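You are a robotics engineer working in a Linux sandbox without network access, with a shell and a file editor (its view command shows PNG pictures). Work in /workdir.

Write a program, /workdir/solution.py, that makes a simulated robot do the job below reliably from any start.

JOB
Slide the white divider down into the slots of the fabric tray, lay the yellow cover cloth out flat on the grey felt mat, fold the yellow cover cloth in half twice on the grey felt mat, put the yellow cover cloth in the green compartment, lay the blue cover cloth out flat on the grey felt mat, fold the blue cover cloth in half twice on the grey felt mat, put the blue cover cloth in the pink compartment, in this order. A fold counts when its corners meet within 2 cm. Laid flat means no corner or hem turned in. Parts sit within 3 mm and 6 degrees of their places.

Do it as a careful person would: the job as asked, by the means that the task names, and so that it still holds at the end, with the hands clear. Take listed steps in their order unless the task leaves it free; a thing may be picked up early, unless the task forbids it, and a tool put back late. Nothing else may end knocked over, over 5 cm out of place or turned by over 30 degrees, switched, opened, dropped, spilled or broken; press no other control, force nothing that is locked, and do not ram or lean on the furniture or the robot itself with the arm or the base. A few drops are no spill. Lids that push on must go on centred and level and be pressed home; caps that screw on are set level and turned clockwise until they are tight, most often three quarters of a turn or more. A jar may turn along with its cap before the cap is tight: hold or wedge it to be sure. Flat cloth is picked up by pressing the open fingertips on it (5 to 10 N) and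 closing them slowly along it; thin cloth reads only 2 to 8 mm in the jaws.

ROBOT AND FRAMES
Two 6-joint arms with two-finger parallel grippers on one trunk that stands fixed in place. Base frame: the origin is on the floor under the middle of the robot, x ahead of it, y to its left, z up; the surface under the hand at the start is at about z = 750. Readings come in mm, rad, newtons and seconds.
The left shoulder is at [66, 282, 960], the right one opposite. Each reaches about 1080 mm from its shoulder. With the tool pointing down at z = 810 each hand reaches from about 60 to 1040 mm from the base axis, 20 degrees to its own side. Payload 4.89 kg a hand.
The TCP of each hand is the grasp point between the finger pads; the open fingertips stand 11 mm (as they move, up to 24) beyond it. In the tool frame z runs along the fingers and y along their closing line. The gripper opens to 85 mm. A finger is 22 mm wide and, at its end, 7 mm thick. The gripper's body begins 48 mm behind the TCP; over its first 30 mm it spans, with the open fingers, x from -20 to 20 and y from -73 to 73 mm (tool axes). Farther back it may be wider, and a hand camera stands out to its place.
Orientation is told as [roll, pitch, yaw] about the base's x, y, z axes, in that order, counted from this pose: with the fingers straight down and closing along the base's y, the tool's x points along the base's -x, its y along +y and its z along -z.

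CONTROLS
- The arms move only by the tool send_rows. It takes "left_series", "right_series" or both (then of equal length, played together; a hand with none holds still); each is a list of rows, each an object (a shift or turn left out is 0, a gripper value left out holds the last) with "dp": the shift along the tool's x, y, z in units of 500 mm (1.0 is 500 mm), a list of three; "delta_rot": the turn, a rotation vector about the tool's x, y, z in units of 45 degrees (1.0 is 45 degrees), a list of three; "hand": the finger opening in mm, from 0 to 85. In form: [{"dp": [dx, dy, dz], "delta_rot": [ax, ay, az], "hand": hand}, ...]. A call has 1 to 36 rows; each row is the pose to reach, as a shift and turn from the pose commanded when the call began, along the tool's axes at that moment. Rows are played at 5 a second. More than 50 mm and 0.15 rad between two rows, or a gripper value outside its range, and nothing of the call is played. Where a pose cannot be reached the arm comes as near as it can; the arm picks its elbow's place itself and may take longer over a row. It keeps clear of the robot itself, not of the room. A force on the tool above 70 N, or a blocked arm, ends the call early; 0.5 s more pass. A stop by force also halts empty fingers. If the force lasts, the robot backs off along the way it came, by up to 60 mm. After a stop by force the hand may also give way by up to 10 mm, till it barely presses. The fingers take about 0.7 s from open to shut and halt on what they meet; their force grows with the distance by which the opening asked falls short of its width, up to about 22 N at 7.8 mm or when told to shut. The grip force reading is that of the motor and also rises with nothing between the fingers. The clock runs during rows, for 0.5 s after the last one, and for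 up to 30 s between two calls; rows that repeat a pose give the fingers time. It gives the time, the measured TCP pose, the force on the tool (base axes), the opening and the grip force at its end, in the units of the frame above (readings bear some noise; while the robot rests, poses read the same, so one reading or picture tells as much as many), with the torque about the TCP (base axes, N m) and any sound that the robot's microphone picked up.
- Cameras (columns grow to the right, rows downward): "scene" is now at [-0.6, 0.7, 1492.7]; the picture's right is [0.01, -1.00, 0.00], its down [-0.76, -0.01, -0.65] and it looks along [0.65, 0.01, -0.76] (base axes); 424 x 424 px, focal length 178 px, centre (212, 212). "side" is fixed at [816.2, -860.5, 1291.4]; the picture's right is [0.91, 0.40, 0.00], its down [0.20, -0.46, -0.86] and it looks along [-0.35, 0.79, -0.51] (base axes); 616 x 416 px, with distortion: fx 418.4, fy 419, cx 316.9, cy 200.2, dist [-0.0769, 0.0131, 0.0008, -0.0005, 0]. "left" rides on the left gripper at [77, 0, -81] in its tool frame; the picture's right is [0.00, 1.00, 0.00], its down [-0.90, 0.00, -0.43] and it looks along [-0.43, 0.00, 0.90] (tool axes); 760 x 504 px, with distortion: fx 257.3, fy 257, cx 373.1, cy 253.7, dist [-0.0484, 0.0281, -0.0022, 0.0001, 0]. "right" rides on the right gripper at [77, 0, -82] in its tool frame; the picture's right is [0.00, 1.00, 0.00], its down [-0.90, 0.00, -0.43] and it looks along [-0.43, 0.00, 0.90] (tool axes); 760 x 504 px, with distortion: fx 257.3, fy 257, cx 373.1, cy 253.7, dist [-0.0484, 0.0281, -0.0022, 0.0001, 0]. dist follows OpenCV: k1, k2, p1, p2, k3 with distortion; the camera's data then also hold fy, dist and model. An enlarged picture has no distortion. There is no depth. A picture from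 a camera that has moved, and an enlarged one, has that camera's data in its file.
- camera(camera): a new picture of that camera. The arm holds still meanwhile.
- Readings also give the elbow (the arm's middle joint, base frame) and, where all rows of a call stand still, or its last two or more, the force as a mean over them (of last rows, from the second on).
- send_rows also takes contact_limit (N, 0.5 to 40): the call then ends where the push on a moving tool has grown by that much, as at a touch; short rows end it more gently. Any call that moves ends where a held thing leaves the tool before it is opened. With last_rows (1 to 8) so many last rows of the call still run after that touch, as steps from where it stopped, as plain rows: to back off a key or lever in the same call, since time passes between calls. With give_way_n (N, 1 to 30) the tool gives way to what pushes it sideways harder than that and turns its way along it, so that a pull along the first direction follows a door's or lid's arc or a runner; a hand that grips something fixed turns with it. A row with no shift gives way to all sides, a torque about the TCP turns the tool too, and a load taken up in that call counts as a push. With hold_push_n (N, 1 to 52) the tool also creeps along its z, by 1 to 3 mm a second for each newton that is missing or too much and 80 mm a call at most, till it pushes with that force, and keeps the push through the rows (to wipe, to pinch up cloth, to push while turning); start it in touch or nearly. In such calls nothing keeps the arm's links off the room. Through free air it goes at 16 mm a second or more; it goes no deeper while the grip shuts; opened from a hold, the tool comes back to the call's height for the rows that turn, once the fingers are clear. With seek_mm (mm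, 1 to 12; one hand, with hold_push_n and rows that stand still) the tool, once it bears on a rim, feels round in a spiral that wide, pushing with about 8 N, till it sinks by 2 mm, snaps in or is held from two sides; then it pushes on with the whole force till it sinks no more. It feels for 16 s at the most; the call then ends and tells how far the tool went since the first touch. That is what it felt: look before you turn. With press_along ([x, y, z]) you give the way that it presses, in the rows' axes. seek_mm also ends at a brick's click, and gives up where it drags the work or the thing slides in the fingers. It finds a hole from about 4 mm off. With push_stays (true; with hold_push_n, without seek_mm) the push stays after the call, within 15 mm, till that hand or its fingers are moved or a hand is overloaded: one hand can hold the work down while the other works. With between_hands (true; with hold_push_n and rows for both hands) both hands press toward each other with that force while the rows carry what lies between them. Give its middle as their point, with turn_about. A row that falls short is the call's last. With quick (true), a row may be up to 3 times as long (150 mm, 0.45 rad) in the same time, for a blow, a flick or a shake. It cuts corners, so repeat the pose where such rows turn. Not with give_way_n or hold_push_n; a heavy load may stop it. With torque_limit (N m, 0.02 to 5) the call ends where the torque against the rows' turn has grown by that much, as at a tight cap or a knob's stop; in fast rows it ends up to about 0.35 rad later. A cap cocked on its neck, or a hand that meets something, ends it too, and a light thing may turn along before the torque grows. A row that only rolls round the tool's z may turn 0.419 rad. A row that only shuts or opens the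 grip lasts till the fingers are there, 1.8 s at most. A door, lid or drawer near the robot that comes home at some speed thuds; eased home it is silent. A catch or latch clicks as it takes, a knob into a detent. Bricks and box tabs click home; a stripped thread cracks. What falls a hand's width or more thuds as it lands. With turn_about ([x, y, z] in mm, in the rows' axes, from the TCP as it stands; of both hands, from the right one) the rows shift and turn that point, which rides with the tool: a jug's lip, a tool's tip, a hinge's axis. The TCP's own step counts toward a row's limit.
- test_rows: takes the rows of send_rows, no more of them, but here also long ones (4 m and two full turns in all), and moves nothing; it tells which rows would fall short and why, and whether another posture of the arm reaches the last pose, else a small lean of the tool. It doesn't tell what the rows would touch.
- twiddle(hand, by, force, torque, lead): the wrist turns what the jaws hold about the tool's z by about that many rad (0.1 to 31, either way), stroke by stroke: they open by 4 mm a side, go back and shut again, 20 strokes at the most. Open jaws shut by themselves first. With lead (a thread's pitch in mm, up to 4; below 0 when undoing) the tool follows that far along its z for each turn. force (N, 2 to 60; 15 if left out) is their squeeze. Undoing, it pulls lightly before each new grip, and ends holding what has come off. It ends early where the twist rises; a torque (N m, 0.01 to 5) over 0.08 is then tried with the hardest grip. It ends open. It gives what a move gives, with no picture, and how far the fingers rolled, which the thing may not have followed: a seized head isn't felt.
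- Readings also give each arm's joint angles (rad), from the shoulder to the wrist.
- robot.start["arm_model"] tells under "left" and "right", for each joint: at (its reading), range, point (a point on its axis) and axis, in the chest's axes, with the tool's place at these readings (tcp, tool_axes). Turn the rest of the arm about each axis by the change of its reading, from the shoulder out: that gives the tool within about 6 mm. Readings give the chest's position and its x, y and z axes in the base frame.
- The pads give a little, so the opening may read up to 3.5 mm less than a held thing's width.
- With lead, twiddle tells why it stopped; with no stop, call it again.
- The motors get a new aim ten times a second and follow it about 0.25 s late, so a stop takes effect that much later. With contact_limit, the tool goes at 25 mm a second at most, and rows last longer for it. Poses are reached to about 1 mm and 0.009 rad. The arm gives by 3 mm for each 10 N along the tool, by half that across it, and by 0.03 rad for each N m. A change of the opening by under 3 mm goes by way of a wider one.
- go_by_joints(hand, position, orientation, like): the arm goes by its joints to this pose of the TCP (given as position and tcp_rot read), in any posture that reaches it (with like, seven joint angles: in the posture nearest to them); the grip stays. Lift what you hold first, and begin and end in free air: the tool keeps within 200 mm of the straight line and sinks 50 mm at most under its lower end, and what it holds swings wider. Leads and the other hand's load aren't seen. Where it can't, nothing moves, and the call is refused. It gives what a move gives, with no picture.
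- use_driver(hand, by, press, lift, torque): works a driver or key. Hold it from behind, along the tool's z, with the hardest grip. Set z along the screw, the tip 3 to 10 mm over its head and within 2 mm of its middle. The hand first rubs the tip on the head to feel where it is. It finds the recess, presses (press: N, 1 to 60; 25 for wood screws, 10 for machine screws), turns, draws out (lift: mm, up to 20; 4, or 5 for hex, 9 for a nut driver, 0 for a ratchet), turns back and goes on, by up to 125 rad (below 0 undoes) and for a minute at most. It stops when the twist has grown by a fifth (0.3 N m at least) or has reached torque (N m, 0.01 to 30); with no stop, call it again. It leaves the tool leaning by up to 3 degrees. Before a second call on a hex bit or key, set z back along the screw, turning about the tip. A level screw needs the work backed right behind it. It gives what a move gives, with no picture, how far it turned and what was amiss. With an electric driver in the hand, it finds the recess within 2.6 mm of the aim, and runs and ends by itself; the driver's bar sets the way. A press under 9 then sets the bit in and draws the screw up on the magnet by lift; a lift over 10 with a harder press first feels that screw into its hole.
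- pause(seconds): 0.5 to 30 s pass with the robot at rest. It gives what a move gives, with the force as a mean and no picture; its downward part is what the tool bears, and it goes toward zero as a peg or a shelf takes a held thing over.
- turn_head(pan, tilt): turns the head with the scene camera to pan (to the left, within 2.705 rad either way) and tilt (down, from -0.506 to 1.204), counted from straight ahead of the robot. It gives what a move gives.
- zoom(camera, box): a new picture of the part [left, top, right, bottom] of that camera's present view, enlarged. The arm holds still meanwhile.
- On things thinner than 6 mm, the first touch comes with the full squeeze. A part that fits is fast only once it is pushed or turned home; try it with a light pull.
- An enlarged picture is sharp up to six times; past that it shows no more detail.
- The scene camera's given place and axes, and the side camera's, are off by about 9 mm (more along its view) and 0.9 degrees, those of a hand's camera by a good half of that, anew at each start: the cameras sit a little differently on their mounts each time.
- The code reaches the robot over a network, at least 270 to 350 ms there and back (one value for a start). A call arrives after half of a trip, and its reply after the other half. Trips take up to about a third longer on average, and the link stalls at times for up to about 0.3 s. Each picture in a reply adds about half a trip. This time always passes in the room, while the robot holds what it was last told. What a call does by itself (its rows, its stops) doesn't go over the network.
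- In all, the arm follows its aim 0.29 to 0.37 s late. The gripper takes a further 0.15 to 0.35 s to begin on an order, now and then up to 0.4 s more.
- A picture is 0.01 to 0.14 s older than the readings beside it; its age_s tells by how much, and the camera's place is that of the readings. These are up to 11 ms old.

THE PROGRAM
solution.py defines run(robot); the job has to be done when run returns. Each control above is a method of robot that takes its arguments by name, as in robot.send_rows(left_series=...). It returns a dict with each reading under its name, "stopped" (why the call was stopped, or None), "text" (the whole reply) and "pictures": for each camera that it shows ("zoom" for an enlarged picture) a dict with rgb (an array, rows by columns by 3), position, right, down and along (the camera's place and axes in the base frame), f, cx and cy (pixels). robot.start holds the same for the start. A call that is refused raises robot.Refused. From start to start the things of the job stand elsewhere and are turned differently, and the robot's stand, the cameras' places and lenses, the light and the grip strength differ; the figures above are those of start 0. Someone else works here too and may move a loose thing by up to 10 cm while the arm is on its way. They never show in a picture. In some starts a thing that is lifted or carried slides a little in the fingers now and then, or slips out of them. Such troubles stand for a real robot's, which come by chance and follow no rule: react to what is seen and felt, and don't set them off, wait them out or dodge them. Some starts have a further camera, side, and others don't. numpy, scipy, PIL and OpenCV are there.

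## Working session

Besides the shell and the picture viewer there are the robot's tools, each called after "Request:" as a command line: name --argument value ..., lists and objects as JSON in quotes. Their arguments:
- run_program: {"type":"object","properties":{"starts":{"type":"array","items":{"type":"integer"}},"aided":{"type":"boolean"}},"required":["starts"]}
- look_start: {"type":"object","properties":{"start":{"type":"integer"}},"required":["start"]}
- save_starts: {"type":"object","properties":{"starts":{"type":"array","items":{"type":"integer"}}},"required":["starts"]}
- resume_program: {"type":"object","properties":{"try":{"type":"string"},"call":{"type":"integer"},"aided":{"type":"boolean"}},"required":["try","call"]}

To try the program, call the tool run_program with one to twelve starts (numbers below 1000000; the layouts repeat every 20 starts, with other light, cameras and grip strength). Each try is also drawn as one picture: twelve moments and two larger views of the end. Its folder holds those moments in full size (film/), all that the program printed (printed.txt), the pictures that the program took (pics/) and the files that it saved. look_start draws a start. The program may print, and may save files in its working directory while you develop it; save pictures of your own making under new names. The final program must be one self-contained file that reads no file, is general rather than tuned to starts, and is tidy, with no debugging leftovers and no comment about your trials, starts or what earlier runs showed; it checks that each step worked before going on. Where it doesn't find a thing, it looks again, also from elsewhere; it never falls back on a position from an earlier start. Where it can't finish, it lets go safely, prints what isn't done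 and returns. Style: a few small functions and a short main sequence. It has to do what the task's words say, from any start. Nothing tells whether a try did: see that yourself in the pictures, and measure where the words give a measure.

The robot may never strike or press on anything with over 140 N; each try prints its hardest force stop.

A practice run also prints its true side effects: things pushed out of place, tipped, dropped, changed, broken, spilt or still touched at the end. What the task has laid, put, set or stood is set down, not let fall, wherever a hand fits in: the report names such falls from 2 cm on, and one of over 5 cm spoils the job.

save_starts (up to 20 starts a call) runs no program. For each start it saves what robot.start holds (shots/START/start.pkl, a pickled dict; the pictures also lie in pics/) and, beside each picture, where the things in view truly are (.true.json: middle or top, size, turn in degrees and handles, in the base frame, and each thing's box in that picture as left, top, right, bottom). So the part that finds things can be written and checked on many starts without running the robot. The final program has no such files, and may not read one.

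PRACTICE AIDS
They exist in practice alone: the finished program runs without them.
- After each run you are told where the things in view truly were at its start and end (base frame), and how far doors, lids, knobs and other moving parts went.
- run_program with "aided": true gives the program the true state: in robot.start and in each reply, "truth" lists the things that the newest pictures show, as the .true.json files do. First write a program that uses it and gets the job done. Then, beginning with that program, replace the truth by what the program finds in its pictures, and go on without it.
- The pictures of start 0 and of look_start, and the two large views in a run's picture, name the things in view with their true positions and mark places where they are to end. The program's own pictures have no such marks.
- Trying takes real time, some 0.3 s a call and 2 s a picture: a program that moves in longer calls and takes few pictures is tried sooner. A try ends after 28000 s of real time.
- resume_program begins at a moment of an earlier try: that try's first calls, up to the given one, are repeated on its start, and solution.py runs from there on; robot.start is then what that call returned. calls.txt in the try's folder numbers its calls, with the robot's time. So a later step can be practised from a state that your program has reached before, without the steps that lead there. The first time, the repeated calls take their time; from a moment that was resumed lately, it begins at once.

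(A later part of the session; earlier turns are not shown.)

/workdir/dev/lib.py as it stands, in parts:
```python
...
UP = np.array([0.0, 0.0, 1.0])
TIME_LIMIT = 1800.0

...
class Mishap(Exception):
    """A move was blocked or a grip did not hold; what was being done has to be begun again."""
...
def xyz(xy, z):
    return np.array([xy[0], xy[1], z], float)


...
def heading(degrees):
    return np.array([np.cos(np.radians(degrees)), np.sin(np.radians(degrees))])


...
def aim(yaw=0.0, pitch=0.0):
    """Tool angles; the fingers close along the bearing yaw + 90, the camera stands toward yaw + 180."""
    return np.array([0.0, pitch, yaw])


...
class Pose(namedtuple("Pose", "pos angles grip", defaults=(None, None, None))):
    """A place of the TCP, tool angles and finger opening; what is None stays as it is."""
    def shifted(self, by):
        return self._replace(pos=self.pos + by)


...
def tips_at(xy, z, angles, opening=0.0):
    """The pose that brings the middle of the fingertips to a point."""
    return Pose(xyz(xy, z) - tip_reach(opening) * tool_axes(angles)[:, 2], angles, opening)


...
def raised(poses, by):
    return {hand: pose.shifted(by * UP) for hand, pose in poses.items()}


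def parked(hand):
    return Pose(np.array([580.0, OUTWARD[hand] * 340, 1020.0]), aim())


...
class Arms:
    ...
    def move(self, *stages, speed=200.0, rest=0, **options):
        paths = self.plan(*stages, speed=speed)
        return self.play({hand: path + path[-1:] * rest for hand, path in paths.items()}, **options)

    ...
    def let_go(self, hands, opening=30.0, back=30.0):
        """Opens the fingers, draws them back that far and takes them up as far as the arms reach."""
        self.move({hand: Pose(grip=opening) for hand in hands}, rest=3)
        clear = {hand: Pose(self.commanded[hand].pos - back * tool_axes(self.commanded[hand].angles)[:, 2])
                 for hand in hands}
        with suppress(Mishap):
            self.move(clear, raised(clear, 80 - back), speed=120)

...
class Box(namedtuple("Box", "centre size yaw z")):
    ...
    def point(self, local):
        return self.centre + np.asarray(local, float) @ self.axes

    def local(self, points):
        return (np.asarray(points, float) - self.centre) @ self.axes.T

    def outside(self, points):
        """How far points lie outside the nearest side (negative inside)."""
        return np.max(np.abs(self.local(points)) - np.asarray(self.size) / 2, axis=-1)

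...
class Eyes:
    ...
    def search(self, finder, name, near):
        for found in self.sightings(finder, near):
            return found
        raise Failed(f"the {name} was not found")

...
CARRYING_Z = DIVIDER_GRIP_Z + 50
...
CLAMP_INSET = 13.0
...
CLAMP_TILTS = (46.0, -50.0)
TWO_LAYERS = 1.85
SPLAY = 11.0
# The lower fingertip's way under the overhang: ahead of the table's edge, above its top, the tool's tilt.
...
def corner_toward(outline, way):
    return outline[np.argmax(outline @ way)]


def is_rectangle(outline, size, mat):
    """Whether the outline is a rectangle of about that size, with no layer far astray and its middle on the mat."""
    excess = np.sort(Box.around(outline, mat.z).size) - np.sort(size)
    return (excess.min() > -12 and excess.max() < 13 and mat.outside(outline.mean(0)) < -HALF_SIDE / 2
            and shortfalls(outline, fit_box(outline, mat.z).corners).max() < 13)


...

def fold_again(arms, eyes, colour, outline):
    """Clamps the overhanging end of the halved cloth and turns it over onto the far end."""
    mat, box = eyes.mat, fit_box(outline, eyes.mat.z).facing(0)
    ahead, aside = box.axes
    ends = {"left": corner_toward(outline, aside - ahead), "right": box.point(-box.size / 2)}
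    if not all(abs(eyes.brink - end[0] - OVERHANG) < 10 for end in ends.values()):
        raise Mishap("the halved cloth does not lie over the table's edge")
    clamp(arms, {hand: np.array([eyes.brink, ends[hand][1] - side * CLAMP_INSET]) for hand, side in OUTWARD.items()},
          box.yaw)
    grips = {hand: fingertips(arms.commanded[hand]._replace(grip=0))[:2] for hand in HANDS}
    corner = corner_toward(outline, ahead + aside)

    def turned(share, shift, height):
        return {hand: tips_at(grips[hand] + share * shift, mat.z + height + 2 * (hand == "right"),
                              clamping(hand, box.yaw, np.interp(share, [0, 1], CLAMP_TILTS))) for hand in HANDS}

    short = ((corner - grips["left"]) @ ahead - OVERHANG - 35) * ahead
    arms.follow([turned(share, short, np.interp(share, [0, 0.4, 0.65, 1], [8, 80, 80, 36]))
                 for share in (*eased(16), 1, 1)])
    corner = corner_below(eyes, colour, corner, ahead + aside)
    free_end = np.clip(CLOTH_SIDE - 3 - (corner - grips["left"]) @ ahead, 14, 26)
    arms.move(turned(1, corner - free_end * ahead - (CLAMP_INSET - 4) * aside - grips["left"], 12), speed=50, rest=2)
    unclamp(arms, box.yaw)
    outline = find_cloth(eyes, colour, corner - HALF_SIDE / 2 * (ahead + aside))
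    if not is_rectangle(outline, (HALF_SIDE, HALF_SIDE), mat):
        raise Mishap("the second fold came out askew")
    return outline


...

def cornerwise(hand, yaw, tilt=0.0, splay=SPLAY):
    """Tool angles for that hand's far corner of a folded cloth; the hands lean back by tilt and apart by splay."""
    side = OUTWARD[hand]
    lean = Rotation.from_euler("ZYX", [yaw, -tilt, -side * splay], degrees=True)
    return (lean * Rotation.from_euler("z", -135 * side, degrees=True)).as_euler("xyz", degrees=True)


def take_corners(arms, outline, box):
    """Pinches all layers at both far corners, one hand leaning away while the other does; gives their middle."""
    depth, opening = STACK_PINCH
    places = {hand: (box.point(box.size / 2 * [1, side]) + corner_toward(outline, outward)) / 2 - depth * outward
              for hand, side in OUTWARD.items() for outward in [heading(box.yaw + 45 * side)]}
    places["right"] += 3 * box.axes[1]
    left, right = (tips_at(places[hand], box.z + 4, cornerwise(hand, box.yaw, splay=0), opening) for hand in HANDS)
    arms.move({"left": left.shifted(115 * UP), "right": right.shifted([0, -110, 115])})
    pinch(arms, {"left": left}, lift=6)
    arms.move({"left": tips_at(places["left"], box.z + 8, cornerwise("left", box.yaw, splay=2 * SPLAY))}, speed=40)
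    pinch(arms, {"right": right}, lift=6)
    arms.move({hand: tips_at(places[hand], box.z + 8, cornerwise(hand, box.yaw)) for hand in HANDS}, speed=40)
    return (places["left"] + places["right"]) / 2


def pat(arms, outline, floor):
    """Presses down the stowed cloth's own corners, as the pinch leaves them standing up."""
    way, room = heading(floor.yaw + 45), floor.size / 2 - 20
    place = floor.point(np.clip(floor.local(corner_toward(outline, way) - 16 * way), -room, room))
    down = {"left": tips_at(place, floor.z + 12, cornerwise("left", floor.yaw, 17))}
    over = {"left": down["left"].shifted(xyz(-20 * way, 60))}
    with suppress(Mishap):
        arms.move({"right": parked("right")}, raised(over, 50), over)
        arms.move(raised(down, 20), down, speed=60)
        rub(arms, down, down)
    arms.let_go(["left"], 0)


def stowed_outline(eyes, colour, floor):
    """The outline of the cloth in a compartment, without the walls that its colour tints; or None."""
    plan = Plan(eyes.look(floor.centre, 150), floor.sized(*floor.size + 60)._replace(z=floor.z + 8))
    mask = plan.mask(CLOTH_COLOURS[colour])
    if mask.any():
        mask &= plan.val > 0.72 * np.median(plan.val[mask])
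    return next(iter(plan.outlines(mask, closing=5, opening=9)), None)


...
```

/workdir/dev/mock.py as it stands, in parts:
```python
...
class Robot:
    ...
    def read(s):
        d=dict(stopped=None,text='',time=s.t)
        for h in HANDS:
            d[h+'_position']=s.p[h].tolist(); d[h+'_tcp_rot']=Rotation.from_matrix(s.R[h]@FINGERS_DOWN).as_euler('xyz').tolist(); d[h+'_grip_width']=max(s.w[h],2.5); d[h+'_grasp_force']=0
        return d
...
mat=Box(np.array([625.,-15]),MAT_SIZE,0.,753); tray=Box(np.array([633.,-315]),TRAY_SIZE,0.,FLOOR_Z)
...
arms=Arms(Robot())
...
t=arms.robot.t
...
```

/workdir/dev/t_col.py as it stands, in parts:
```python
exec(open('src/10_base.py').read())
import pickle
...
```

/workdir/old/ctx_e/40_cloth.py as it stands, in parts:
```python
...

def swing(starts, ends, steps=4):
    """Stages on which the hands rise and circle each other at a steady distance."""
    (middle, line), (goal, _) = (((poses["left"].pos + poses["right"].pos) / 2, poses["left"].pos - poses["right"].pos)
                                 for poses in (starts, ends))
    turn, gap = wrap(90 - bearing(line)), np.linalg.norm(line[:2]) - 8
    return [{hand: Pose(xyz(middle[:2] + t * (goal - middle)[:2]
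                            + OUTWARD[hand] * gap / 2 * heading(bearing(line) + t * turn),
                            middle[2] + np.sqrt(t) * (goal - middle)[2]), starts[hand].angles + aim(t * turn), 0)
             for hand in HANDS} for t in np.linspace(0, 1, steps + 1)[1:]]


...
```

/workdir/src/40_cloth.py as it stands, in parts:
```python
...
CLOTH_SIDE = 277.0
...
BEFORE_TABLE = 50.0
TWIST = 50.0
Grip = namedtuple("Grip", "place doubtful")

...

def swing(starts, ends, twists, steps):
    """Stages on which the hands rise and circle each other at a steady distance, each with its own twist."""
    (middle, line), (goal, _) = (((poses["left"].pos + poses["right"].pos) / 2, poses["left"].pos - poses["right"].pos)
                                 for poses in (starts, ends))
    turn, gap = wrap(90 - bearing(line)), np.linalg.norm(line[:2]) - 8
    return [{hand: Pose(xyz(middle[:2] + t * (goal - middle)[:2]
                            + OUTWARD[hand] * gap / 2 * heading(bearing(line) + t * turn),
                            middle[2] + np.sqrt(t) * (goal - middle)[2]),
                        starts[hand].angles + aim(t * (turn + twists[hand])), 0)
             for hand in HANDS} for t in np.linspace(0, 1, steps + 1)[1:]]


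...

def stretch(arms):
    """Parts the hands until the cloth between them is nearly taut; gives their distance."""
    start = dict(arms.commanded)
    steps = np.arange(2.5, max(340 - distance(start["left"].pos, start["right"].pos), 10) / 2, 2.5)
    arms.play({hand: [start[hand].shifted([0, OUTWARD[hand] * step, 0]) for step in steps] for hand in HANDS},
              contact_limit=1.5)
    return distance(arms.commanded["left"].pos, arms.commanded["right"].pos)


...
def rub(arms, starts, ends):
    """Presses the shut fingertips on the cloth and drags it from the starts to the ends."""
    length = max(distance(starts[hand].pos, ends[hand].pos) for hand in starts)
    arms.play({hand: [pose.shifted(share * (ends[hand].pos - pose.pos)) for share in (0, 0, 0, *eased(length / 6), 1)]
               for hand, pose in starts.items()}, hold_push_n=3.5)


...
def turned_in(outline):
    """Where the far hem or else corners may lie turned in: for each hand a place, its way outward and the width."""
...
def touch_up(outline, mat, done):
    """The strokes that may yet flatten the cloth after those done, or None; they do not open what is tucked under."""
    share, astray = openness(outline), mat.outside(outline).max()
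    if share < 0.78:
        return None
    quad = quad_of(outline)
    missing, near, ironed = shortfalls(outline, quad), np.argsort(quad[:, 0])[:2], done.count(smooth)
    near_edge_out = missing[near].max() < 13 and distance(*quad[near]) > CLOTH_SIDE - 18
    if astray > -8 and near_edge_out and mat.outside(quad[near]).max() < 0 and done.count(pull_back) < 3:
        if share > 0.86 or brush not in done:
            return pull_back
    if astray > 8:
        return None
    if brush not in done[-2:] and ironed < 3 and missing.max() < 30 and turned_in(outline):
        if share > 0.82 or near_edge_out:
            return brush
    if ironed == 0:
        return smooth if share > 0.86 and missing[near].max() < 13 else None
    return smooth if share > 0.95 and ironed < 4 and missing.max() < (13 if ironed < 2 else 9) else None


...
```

View /workdir/dev/m.png

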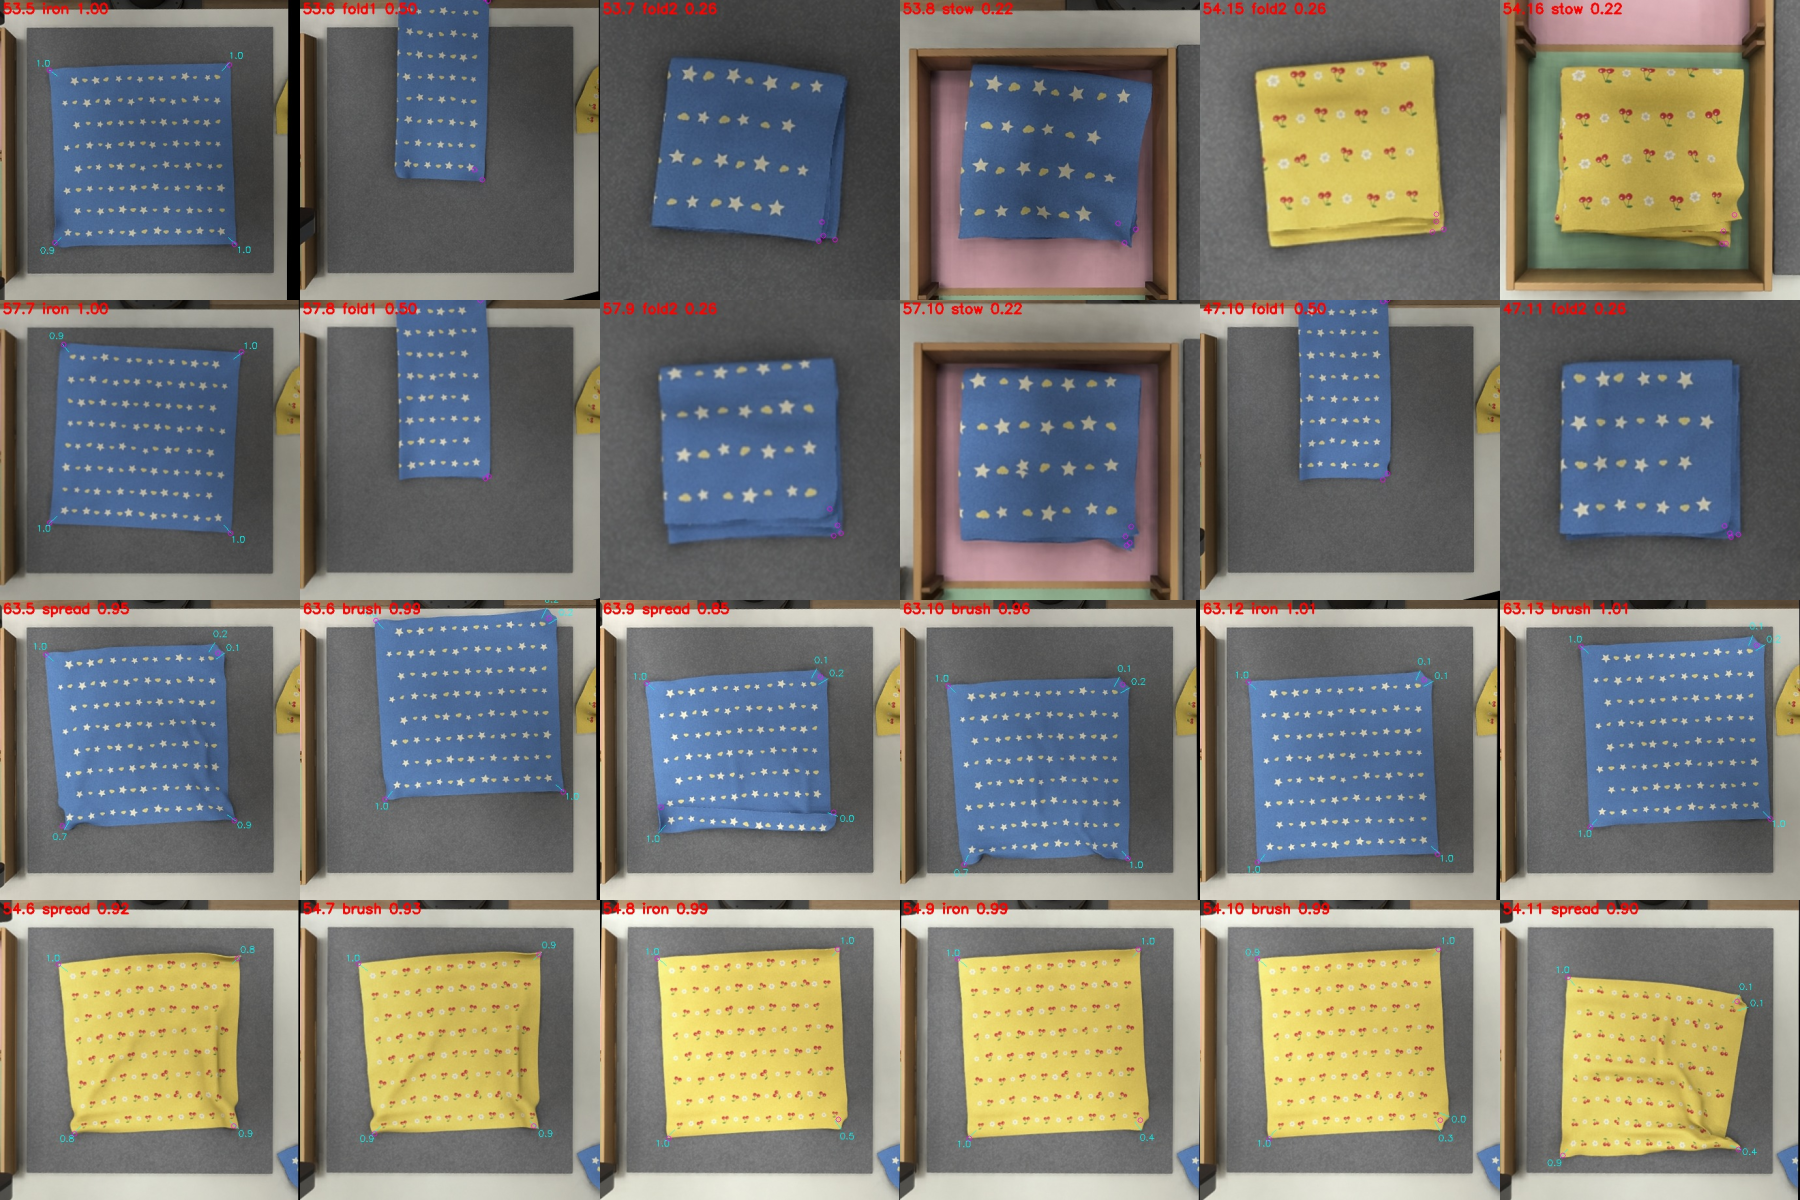

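```bash
cd /workdir && mkdir -p old/ctx_f && cp src/*.py old/ctx_f/ && python3 - <<'EOF'
p='src/40_cloth.py'; s=open(p).read()
def rep(a,b):
    global s
    assert s.count(a)==1,(s.count(a),a)
    s=s.replace(a,b)
old=open('old/ctx_e/40_cloth.py').read()
a=s.index('def swing('); b=s.index('def stretch(')
s=s[:a]+old[old.index('def swing('):old.index('def stretch(')]+s[b:]
rep('TWIST = 50.0\n','')
rep('def swing(starts, ends, steps=4):','def swing(starts, ends, steps):')
rep('''    if astray > -8 and near_edge_out and mat.outside(quad[near]).max() < 0 and done.count(pull_back) < 3:
        if share > 0.86 or brush not in done:
            return pull_back
    if astray > 8:
        return None
    if brush not in done[-2:] and ironed < 3 and missing.max() < 30 and turned_in(outline):
        if share > 0.82 or near_edge_out:
            return brush
''','''    if (astray > -8 and near_edge_out and mat.outside(quad[near]).max() < 0
            and done.count(pull_back) < 3 and (share > 0.86 or brush not in done)):
        return pull_back
    if astray > 8:
        return None
    if (brush not in done[-2:] and ironed < 3 and missing.max() < 30
            and (share > 0.82 or near_edge_out) and turned_in(outline)):
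        return brush
''')
open(p,'w').write(s)

p='src/50_fold.py'; s=open(p).read()
rep('''    free_end = np.clip(CLOTH_SIDE - 3 - (corner - grips["left"]) @ ahead, 14, 26)
    arms.move(turned(1, corner - free_end * ahead - (CLAMP_INSET - 4) * aside - grips["left"], 12), speed=50, rest=2)
''','''    arms.move(turned(1, corner - LANDING_INSET @ box.axes - grips["left"], 12), speed=50, rest=2)
''')
rep('TWO_LAYERS = 1.85\n','LANDING_INSET = np.array([17.0, 7.0])\nTWO_LAYERS = 1.85\n')
rep('excess.max() < 13','excess.max() < 11')
a=s.index('def cornerwise('); b=s.index('def take_corners(')
cw=s[a:b]; s=s[:a]+s[b:]
a=s.index('def pat('); b=s.index('def stowed_outline(')
s=s[:a]+s[b:]
pat='''def pat(arms, outline, ground):
    """Presses down the folded cloth's own corners, as the fingers leave them standing up."""
    way, room = heading(ground.yaw + 45), ground.size / 2 - 20
    place = ground.point(np.clip(ground.local(corner_toward(outline, way) - 16 * way), -room, room))
    down = {"left": tips_at(place, ground.z + 12, cornerwise("left", ground.yaw, 17))}
    over = {"left": down["left"].shifted(xyz(-20 * way, 60))}
    with suppress(Mishap):
        arms.move({"right": parked("right")}, raised(over, 50), over)
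        arms.move(raised(down, 20), down, speed=60)
        rub(arms, down, down)
    arms.let_go(["left"], 0)


'''
rep('def fold_again(',cw+pat+'def fold_again(')
rep('''        raise Mishap("the second fold came out askew")
''','''        raise Mishap("the second fold came out askew")
    pat(arms, outline, mat)
''')
open(p,'w').write(s)
p='src/10_base.py'; s=open(p).read()
rep('TIME_LIMIT = 1800.0','TIME_LIMIT = 1850.0')
open(p,'w').write(s)
EOF
cat src/*.py > dev/lib.py; python3 dev/mock.py | tail -4; cat src/*.py > solution.py; python3 -m py_compile solution.py
python3 - <<'EOF'
import ast,re,builtins
s=open('/workdir/solution.py').read(); t=ast.parse(s)
top=set()
for n in t.body:
    if isinstance(n,(ast.FunctionDef,ast.ClassDef)): top.add(n.name)
    elif isinstance(n,ast.Assign): top|={x.id for y in n.targets for x in ast.walk(y) if isinstance(x,ast.Name)}
    elif isinstance(n,(ast.Import,ast.ImportFrom)): top|={a.asname or a.name for a in n.names}
print('unused',[n for n in top if len(re.findall(r'\b'+n+r'\b',s))<2])
for c in t.body:
    if isinstance(c,ast.ClassDef):
        for m in c.body:
            if isinstance(m,ast.FunctionDef) and not m.name.startswith('__') and not re.search(r'\.'+m.name+r'\b',s): print('unused method',m.name)
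fs=[n for n in t.body if isinstance(n,ast.FunctionDef)]+[m for c in t.body if isinstance(c,ast.ClassDef) for m in c.body if isinstance(m,ast.FunctionDef)]
for f in fs:
    st={x.id for x in ast.walk(f) if isinstance(x,ast.Name) and isinstance(x.ctx,ast.Store)}|{a.arg for a in ast.walk(f) if isinstance(a,ast.arg)}|{x.name for x in ast.walk(f) if isinstance(x,(ast.FunctionDef,ast.ExceptHandler)) and x is not f}
    ld={x.id for x in ast.walk(f) if isinstance(x,ast.Name) and isinstance(x.ctx,ast.Load)}
    if ld-st-top-set(dir(builtins)): print('UNDEF',f.name,ld-st-top-set(dir(builtins)))
    if st-ld-{'_','self',None}: print('unused local',f.name,st-ld-{'_','self',None})
print('long',[i+1 for i,l in enumerate(s.split('\n')) if len(l)>122], len(s.split('\n')))
EOF
grep -n "#" solution.py | grep -v -- "-----"; cat src/30_divider.py
```

```text
24.800000000000182
65.20000000000027
121.60000000000036
ok
unused []
long [664] 1527
1257:# The lower fingertip's way under the overhang: ahead of the table's edge, above its top, the tool's tilt.
1412:# The fingertips' ways as run, height and the tool's tilt: up off the mat, and in from a compartment's near wall.


# ---------------------------------------------------------------- the tray and the divider

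FLOOR_COLOURS = {"green": Colour(125, 45, 0.07, 0.6), "pink": Colour(338, 27, 0.07, 0.6)}
WOOD = Colour(29, 13, 0.27, 0.8)
FLOOR_SIZE = np.array([174.0, 171.0])
FLOOR_PLACES = {"green": 89.5, "pink": -89.5}
FLOOR_Z = TABLE.z + 7
TRAY_SIZE = np.array([364.0, 188.0])
STAND_SIZE = np.array([90.0, 40.0])
STAND_Z = TABLE.z + 20
DIVIDER_LENGTH = 174.0
DIVIDER_HEIGHT = 46.0
DIVIDER_TOP = TABLE.z + 52
GRIP_ABOVE_TOP = 4.0
DIVIDER_GRIP_Z = DIVIDER_TOP + GRIP_ABOVE_TOP
CARRYING_Z = DIVIDER_GRIP_Z + 50
STRADDLE = 66.0


def floor_of(tray, compartment):
    return Box(tray.point([FLOOR_PLACES[compartment], 0]), FLOOR_SIZE, tray.yaw, FLOOR_Z)


def tray_in(view, region, step, tolerance, known):
    """The tray by its two floors; one will do if it is known which way round the tray stands."""
    plan = Plan(view, region._replace(z=FLOOR_Z), step)
    floors = {name: floor for name, colour in FLOOR_COLOURS.items()
              if (floor := best_box(plan, [plan.mask(colour)], FLOOR_SIZE, 5, tolerance))}
    if len(floors) < (1 if known else 2):
        return None
    first, *second = floors.values()
    yaw = bearing(first.centre - second[0].centre) if second else first.facing(known.yaw).yaw
    centre = np.mean([floor.centre - FLOOR_PLACES[name] * heading(yaw) for name, floor in floors.items()], axis=0)
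    return Box(centre, TRAY_SIZE, yaw, FLOOR_Z)


def find_tray(eyes, known=None):
    """The tray, looked for first where it was last seen or else to the right of the mat."""
    return eyes.measure("tray", lambda view: tray_in(view, TABLE, 2.0, 0.25, known),
                        lambda view, near: tray_in(view, square(near, 480, FLOOR_Z), 0.7, 0.05, known),
                        140, eyes.mat.point([0, -300]), known)


def stand_in(view, tray, region, step, tolerance):
    """The patch of wood, with bare table or the tray all round it, that is most like the stand."""
    plan = Plan(view, region._replace(z=STAND_Z), step)
    at_tray = tray.outside(plan.grid) < 10
    bare = binary_opening((plan.sat < WOOD.palest) & (plan.val > 0.2), iterations=2)
    wood = plan.mask(WOOD) & (plan.val > 0.18) & ~at_tray & binary_fill_holes(bare | at_tray)
    stand = best_box(plan, [wood], STAND_SIZE - [0, 8], 13, tolerance=0.7)
    return stand if stand and distance(stand.size, STAND_SIZE) < tolerance else None


def find_stand(eyes, tray):
    """The stand in which the divider waits."""
    return eyes.measure("divider's stand", lambda view: stand_in(view, tray, TABLE, 2.0, np.inf),
                        lambda view, near: stand_in(view, tray, square(near, 300, STAND_Z), 0.5, 4.0),
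                        110, tray.centre + 160 * unit(tray.centre - eyes.mat.centre))


def divider_in(view, region, step):
    """The patch of the divider's size that stands out most steadily, as brighter or as pale and ringed by edges."""
    plan = Plan(view, region._replace(z=TABLE.z + 15), step)
    white = cv2.GaussianBlur(plan.rgb.min(2), (0, 0), 0.8)
    slope = np.hypot(*np.gradient(np.log(white + 10)))
    pale = (plan.sat < 0.2) & (plan.val > 0.35)
    patches = [outline for level in np.arange(90, 260, 3) for outline in plan.outlines(white > level)[:8]]
    faces = [outline for level in np.geomspace(0.004, 0.06, 20)
             for outline in plan.outlines(pale & (slope < level), opening=16, nested=True)]
    boxes = [box._replace(size=box.size + rim) for outlines, rim in ((patches, 0), (faces, 4 * step))
             for outline in outlines for box in [Box.around(outline, plan.box.z)]
             if -20 < box.size[0] + rim - DIVIDER_LENGTH < 45 and box.size[1] + rim < 1.35 * DIVIDER_HEIGHT
             and area(outline) > (0.85 if rim else 0.5) * np.prod(box.size)]
    alike = max(([b for b in boxes if distance(a.centre, b.centre) + distance(a.size, b.size) < 5 + 2 * step]
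                 for a in boxes), key=len, default=[])
    return alike[len(alike) // 2] if len(alike) > 5 else None


def find_divider(eyes, near):
    """The divider wherever it has fallen or been laid, looked for first near that place."""
    return eyes.measure("divider", lambda view: divider_in(view, TABLE.sized(480, 1100), 2.0),
                        lambda view, near: divider_in(view, square(near, 420, 0), 1.0), 190, near, square(near, 0, 0))


def footprint(pose):
    """The corners of the patch that the open fingertips cover."""
    return Box(pose.pos[:2], np.array([22, pose.grip + 14]), pose.angles[2], 0).corners


def take_from_stand(arms, eyes, hand, tray):
    """Grips the divider in its stand, again if the stand has moved meanwhile; tells if it was there."""
    tried = None
    while True:
        stand = find_stand(eyes, tray)
        if tried and distance(stand.centre, tried.centre) < 4:
            return False
        grasp = Pose(xyz(stand.centre, DIVIDER_GRIP_Z), aim(wrap(stand.yaw, 180)), 40)
        arms.move_exactly({hand: grasp.shifted(35 * UP)})
        if not arms.lower(hand, 35):
            arms.move({hand: Pose(grip=0)}, rest=3)
            if arms.holds(hand):
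                arms.move({hand: Pose(xyz(stand.centre, CARRYING_Z))}, speed=80)
                return True
        arms.let_go([hand], 40)
        tried = stand


def straddle(arms, hand, divider, along):
    """Feels down on both sides of the divider, that far from its middle, shuts the fingers and lifts."""
    above = tips_at(divider.point([along, 0]), TABLE.z + 80, aim(divider.yaw), STRADDLE)
    arms.move({hand: above.shifted(70 * UP), other(hand): parked(other(hand))})
    arms.move_exactly({hand: above}, 1.5)
    arms.lower(hand, 85 if divider.size[1] > 15 else 50)
    arms.move({hand: Pose(arms.commanded[hand].pos + 4 * UP)}, speed=30)
    arms.move({hand: Pose(grip=0)}, rest=4)
    arms.move({hand: Pose(above.pos + 10 * UP)}, speed=60)
    if arms.opening(hand) < 2:
        raise Mishap("the divider was missed")


def put_on_mat(arms, mat, hand):
    """Carries the held divider to the middle of the mat and lowers it until it bears on it."""
    now = arms.commanded[hand].pos
    arms.move({hand: Pose(xyz(now, max(now[2], CARRYING_Z)))}, {hand: Pose(xyz(mat.centre, CARRYING_Z), aim())}, speed=150)
    arms.lower(hand, 85, force=9)


def hand_over(arms, hand, divider):
    """The other hand takes the flat divider by its edges and turns it half way up; this one takes its faces."""
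    along, helper = 0.38 * DIVIDER_LENGTH, other(hand)
    straddle(arms, helper, divider, along)
    middle = xyz(divider.centre, TABLE.z + 150)
    edges = tips_at(middle[:2] + [along, 0], middle[2], np.array([-45 * OUTWARD[helper], 0, 0]), DIVIDER_HEIGHT)
    angles = np.array([-45 * OUTWARD[hand], 0, 0])
    way = tool_axes(angles)[:, 2]
    faces = Pose(middle - (DIVIDER_HEIGHT / 2 + GRIP_ABOVE_TOP) * way, angles, 36)
    arms.move({helper: edges.shifted(2 * tool_axes(edges.angles)[:, 2])._replace(grip=0), hand: faces.shifted(-70 * way)})
    arms.move({hand: faces}, speed=50, rest=1)
    arms.move({hand: Pose(grip=0)}, rest=4)
    arms.let_go([helper], STRADDLE)
    arms.move({helper: parked(helper)})


def take_fallen(arms, eyes, hand, tray, near):
    """Picks the divider up where it stands or lies, so that it ends upright in the hand."""
    for _ in range(4):
        divider = find_divider(eyes, near)
        if eyes.mat.outside(divider.corners).max() < 0 and divider.size[1] > 38 and abs(divider.yaw) < 45:
            return hand_over(arms, hand, divider)
        for along in (0, 15, -15, 30, -30, 50, -50, 70, -70):
            gaps = tray.outside(footprint(Pose(divider.point([along, 0]), aim(divider.yaw), STRADDLE)))
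            if gaps.min() > 3 or gaps.max() < -12:
                break
        else:
            raise Failed("the divider lies too close to a wall of the tray to be gripped")
        straddle(arms, hand, divider, along)
        if arms.holds(hand) and along == 0:
            return
        put_on_mat(arms, eyes.mat, hand)
        arms.let_go([hand], STRADDLE if arms.opening(hand) > 20 else 30)
        near = eyes.mat.centre
    raise Mishap("the divider could not be set upright")


def reseat(arms, mat, hand):
    """Stands the held divider on the mat and grips it anew, level and at the usual depth."""
    put_on_mat(arms, mat, hand)
    arms.move({hand: Pose(grip=11)}, rest=3)
    arms.move({hand: Pose(xyz(mat.centre, mat.z + 1 + DIVIDER_HEIGHT + GRIP_ABOVE_TOP))}, speed=30, rest=1)
    arms.move({hand: Pose(grip=0)}, rest=3)
    arms.move({hand: Pose(xyz(mat.centre, CARRYING_Z))}, speed=80)


def held_offset(arms, eyes, hand, slot):
    """How far the held divider's middle is from the fingers, seen by its end against the dark mat."""
    end_way = -heading(slot.angles[2])
    spot = eyes.mat.point(np.clip(eyes.mat.local(slot.pos[:2]), -MAT_SIZE / 2 + 30, MAT_SIZE / 2 - 30))
    arms.move({hand: Pose(xyz(spot - end_way * DIVIDER_LENGTH / 2, CARRYING_Z), slot.angles)}, speed=150, rest=2)
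    view, tcp = eyes.zoom(hand, [223, 0, 523, 200]), arms.pose(hand).pos
    starts, z = tcp[:2] + end_way * DIVIDER_LENGTH / 2 + np.outer([-1, 0, 1], across(end_way)), tcp[2] - GRIP_ABOVE_TOP
    reach = max((reach for reach in range(4, 17) if view.shows(starts + reach * end_way, z)), default=3)
    ends, drops = steps_along(view, starts, end_way, z, reach, lambda rgb: -brightening(rgb))
    if not arms.holds(hand) or not len(ends) or np.median(drops) < 0.008:
        raise Mishap("the divider's end is not in sight")
    return end_way * np.median((ends - starts.mean(0)) @ end_way)


def slide_in(arms, hand, slot, aside):
    """Lowers the divider at the slot, then that far to either side, until it goes all the way down."""
    for shift in (0 * aside, aside, -aside):
        arms.move_exactly({hand: slot.shifted(xyz(shift, 42))})
        arms.move({hand: slot.shifted(xyz(shift, -4))}, speed=20, contact_limit=5)
        if arms.pose(hand).pos[2] < slot.pos[2] + 6:
            return True
        arms.move({hand: Pose(xyz(arms.commanded[hand].pos, CARRYING_Z))}, speed=50)
    return False


def insert(arms, eyes, hand, slot, level):
    """Slides the held divider in and lets go; it is gripped anew whenever it may not be level."""
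    for turn in (0, 0, 90):
        if not level:
            reseat(arms, eyes.mat, hand)
        aimed = slot.shifted(-xyz(held_offset(arms, eyes, hand, slot), 0))
        if slide_in(arms, hand, aimed, 2.2 * heading(slot.angles[2] + turn)):
            return arms.let_go([hand])
        level = False
    raise Mishap("the divider did not go down into the slots")


def divider_is_home(arms, hand, slot):
    """Feels for the divider's top edge with the shut fingertips."""
    top = tips_at(slot.pos[:2], DIVIDER_TOP, slot.angles)
    arms.move({hand: top.shifted(35 * UP)}, rest=2)
    arms.move({hand: top.shifted(10 * UP)}, speed=60)
    touched = arms.move({hand: top.shifted(-6 * UP)}, speed=12, contact_limit=5)
    height = arms.pose(hand).pos[2] - top.pos[2]
    arms.move({hand: top.shifted(70 * UP)})
    return touched and abs(height) < 3


def slot_of(tray, mat):
    """The pose of the hand that holds the divider at home in the tray."""
    return Pose(xyz(tray.centre, DIVIDER_GRIP_Z), aim(wrap(tray.yaw + 90, 180, bearing(tray.centre - mat.centre))))


def fit_divider(arms, eyes):
    """Slides the divider into its slots, picking it up again if it slips or jams; gives the tray."""
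    tray, lost_at = find_tray(eyes), None
    hand = hand_for(tray.centre)
    for attempt in range(8):
        try:
            near_stand = lost_at is None or min(tray.outside(lost_at), eyes.mat.outside(lost_at)) > 10
            if not (near_stand and take_from_stand(arms, eyes, hand, tray)):
                take_fallen(arms, eyes, hand, tray, tray.centre if lost_at is None else lost_at)
            insert(arms, eyes, hand, slot_of(tray, eyes.mat), level=attempt == 0)
            tray = find_tray(eyes, tray)
            if divider_is_home(arms, hand, slot_of(tray, eyes.mat)):
                return tray
            lost_at = tray.centre
        except Mishap:
            holding = [side for side in HANDS if 2 < arms.opening(side) and arms.readings[side + "_grasp_force"] > 5]
            for side in holding[:1]:
                put_on_mat(arms, eyes.mat, side)
            lost_at = arms.pose((holding + [hand])[0]).pos[:2]
            arms.let_go(HANDS, STRADDLE)
            if holding:
                tray = find_tray(eyes, tray)
    raise Failed("the divider did not go down into the slots")
```

```bash
cd /workdir && python3 - <<'EOF'
p='src/30_divider.py'; s=open(p).read()
def rep(a,b):
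    global s
    assert s.count(a)==1,(s.count(a),a)
    s=s.replace(a,b)
rep('''    arms.move({hand: Pose(xyz(now, max(now[2], CARRYING_Z)))}, {hand: Pose(xyz(mat.centre, CARRYING_Z), aim())}, speed=150)
''','''    arms.move({hand: Pose(xyz(now, max(now[2], CARRYING_Z)))},
              {hand: Pose(xyz(mat.centre, CARRYING_Z), aim())}, speed=150)
''')
open(p,'w').write(s)
p='src/10_base.py'; s=open(p).read()
rep('TIME_LIMIT = 1850.0','TIME_LIMIT = 2000.0')
open(p,'w').write(s)
EOF
cat src/*.py > dev/lib.py; python3 dev/mock.py | tail -2; cat src/*.py > solution.py; python3 -m py_compile solution.py; cp solution.py old/final_129.py; grep -c "truth\|open(" solution.py; tail -32 solution.py
```

```text
121.60000000000036
ok
0
            set_down(arms, eyes.mat)


# ---------------------------------------------------------------- the job

CLOTHS = {"yellow": "green", "blue": "pink"}


def give_up(arms):
    """Sets down what the hands hold, where they stand, and takes them clear."""
    with suppress(Mishap):
        for hand in filter(arms.holds, HANDS):
            arms.move({hand: Pose(xyz(arms.commanded[hand].pos, TABLE.z + 35))}, speed=60, contact_limit=4)
    with suppress(Mishap):
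        arms.let_go(HANDS)
        arms.park()


def run(robot):
    arms = Arms(robot)
    to_do = ["divider in the tray"] + [f"{colour} cloth in the {name} compartment" for colour, name in CLOTHS.items()]
    try:
        eyes = Eyes(arms)
        tray = fit_divider(arms, eyes)
        to_do.pop(0)
        for colour, compartment in CLOTHS.items():
            tray = put_away(arms, eyes, tray, colour, compartment)
            to_do.pop(0)
        arms.park()
    except (Failed, Mishap, robot.Refused) as trouble:
        give_up(arms)
        print(f"Stopped: {trouble}. Not done: {'; '.join(to_do) or 'nothing'}.")
```

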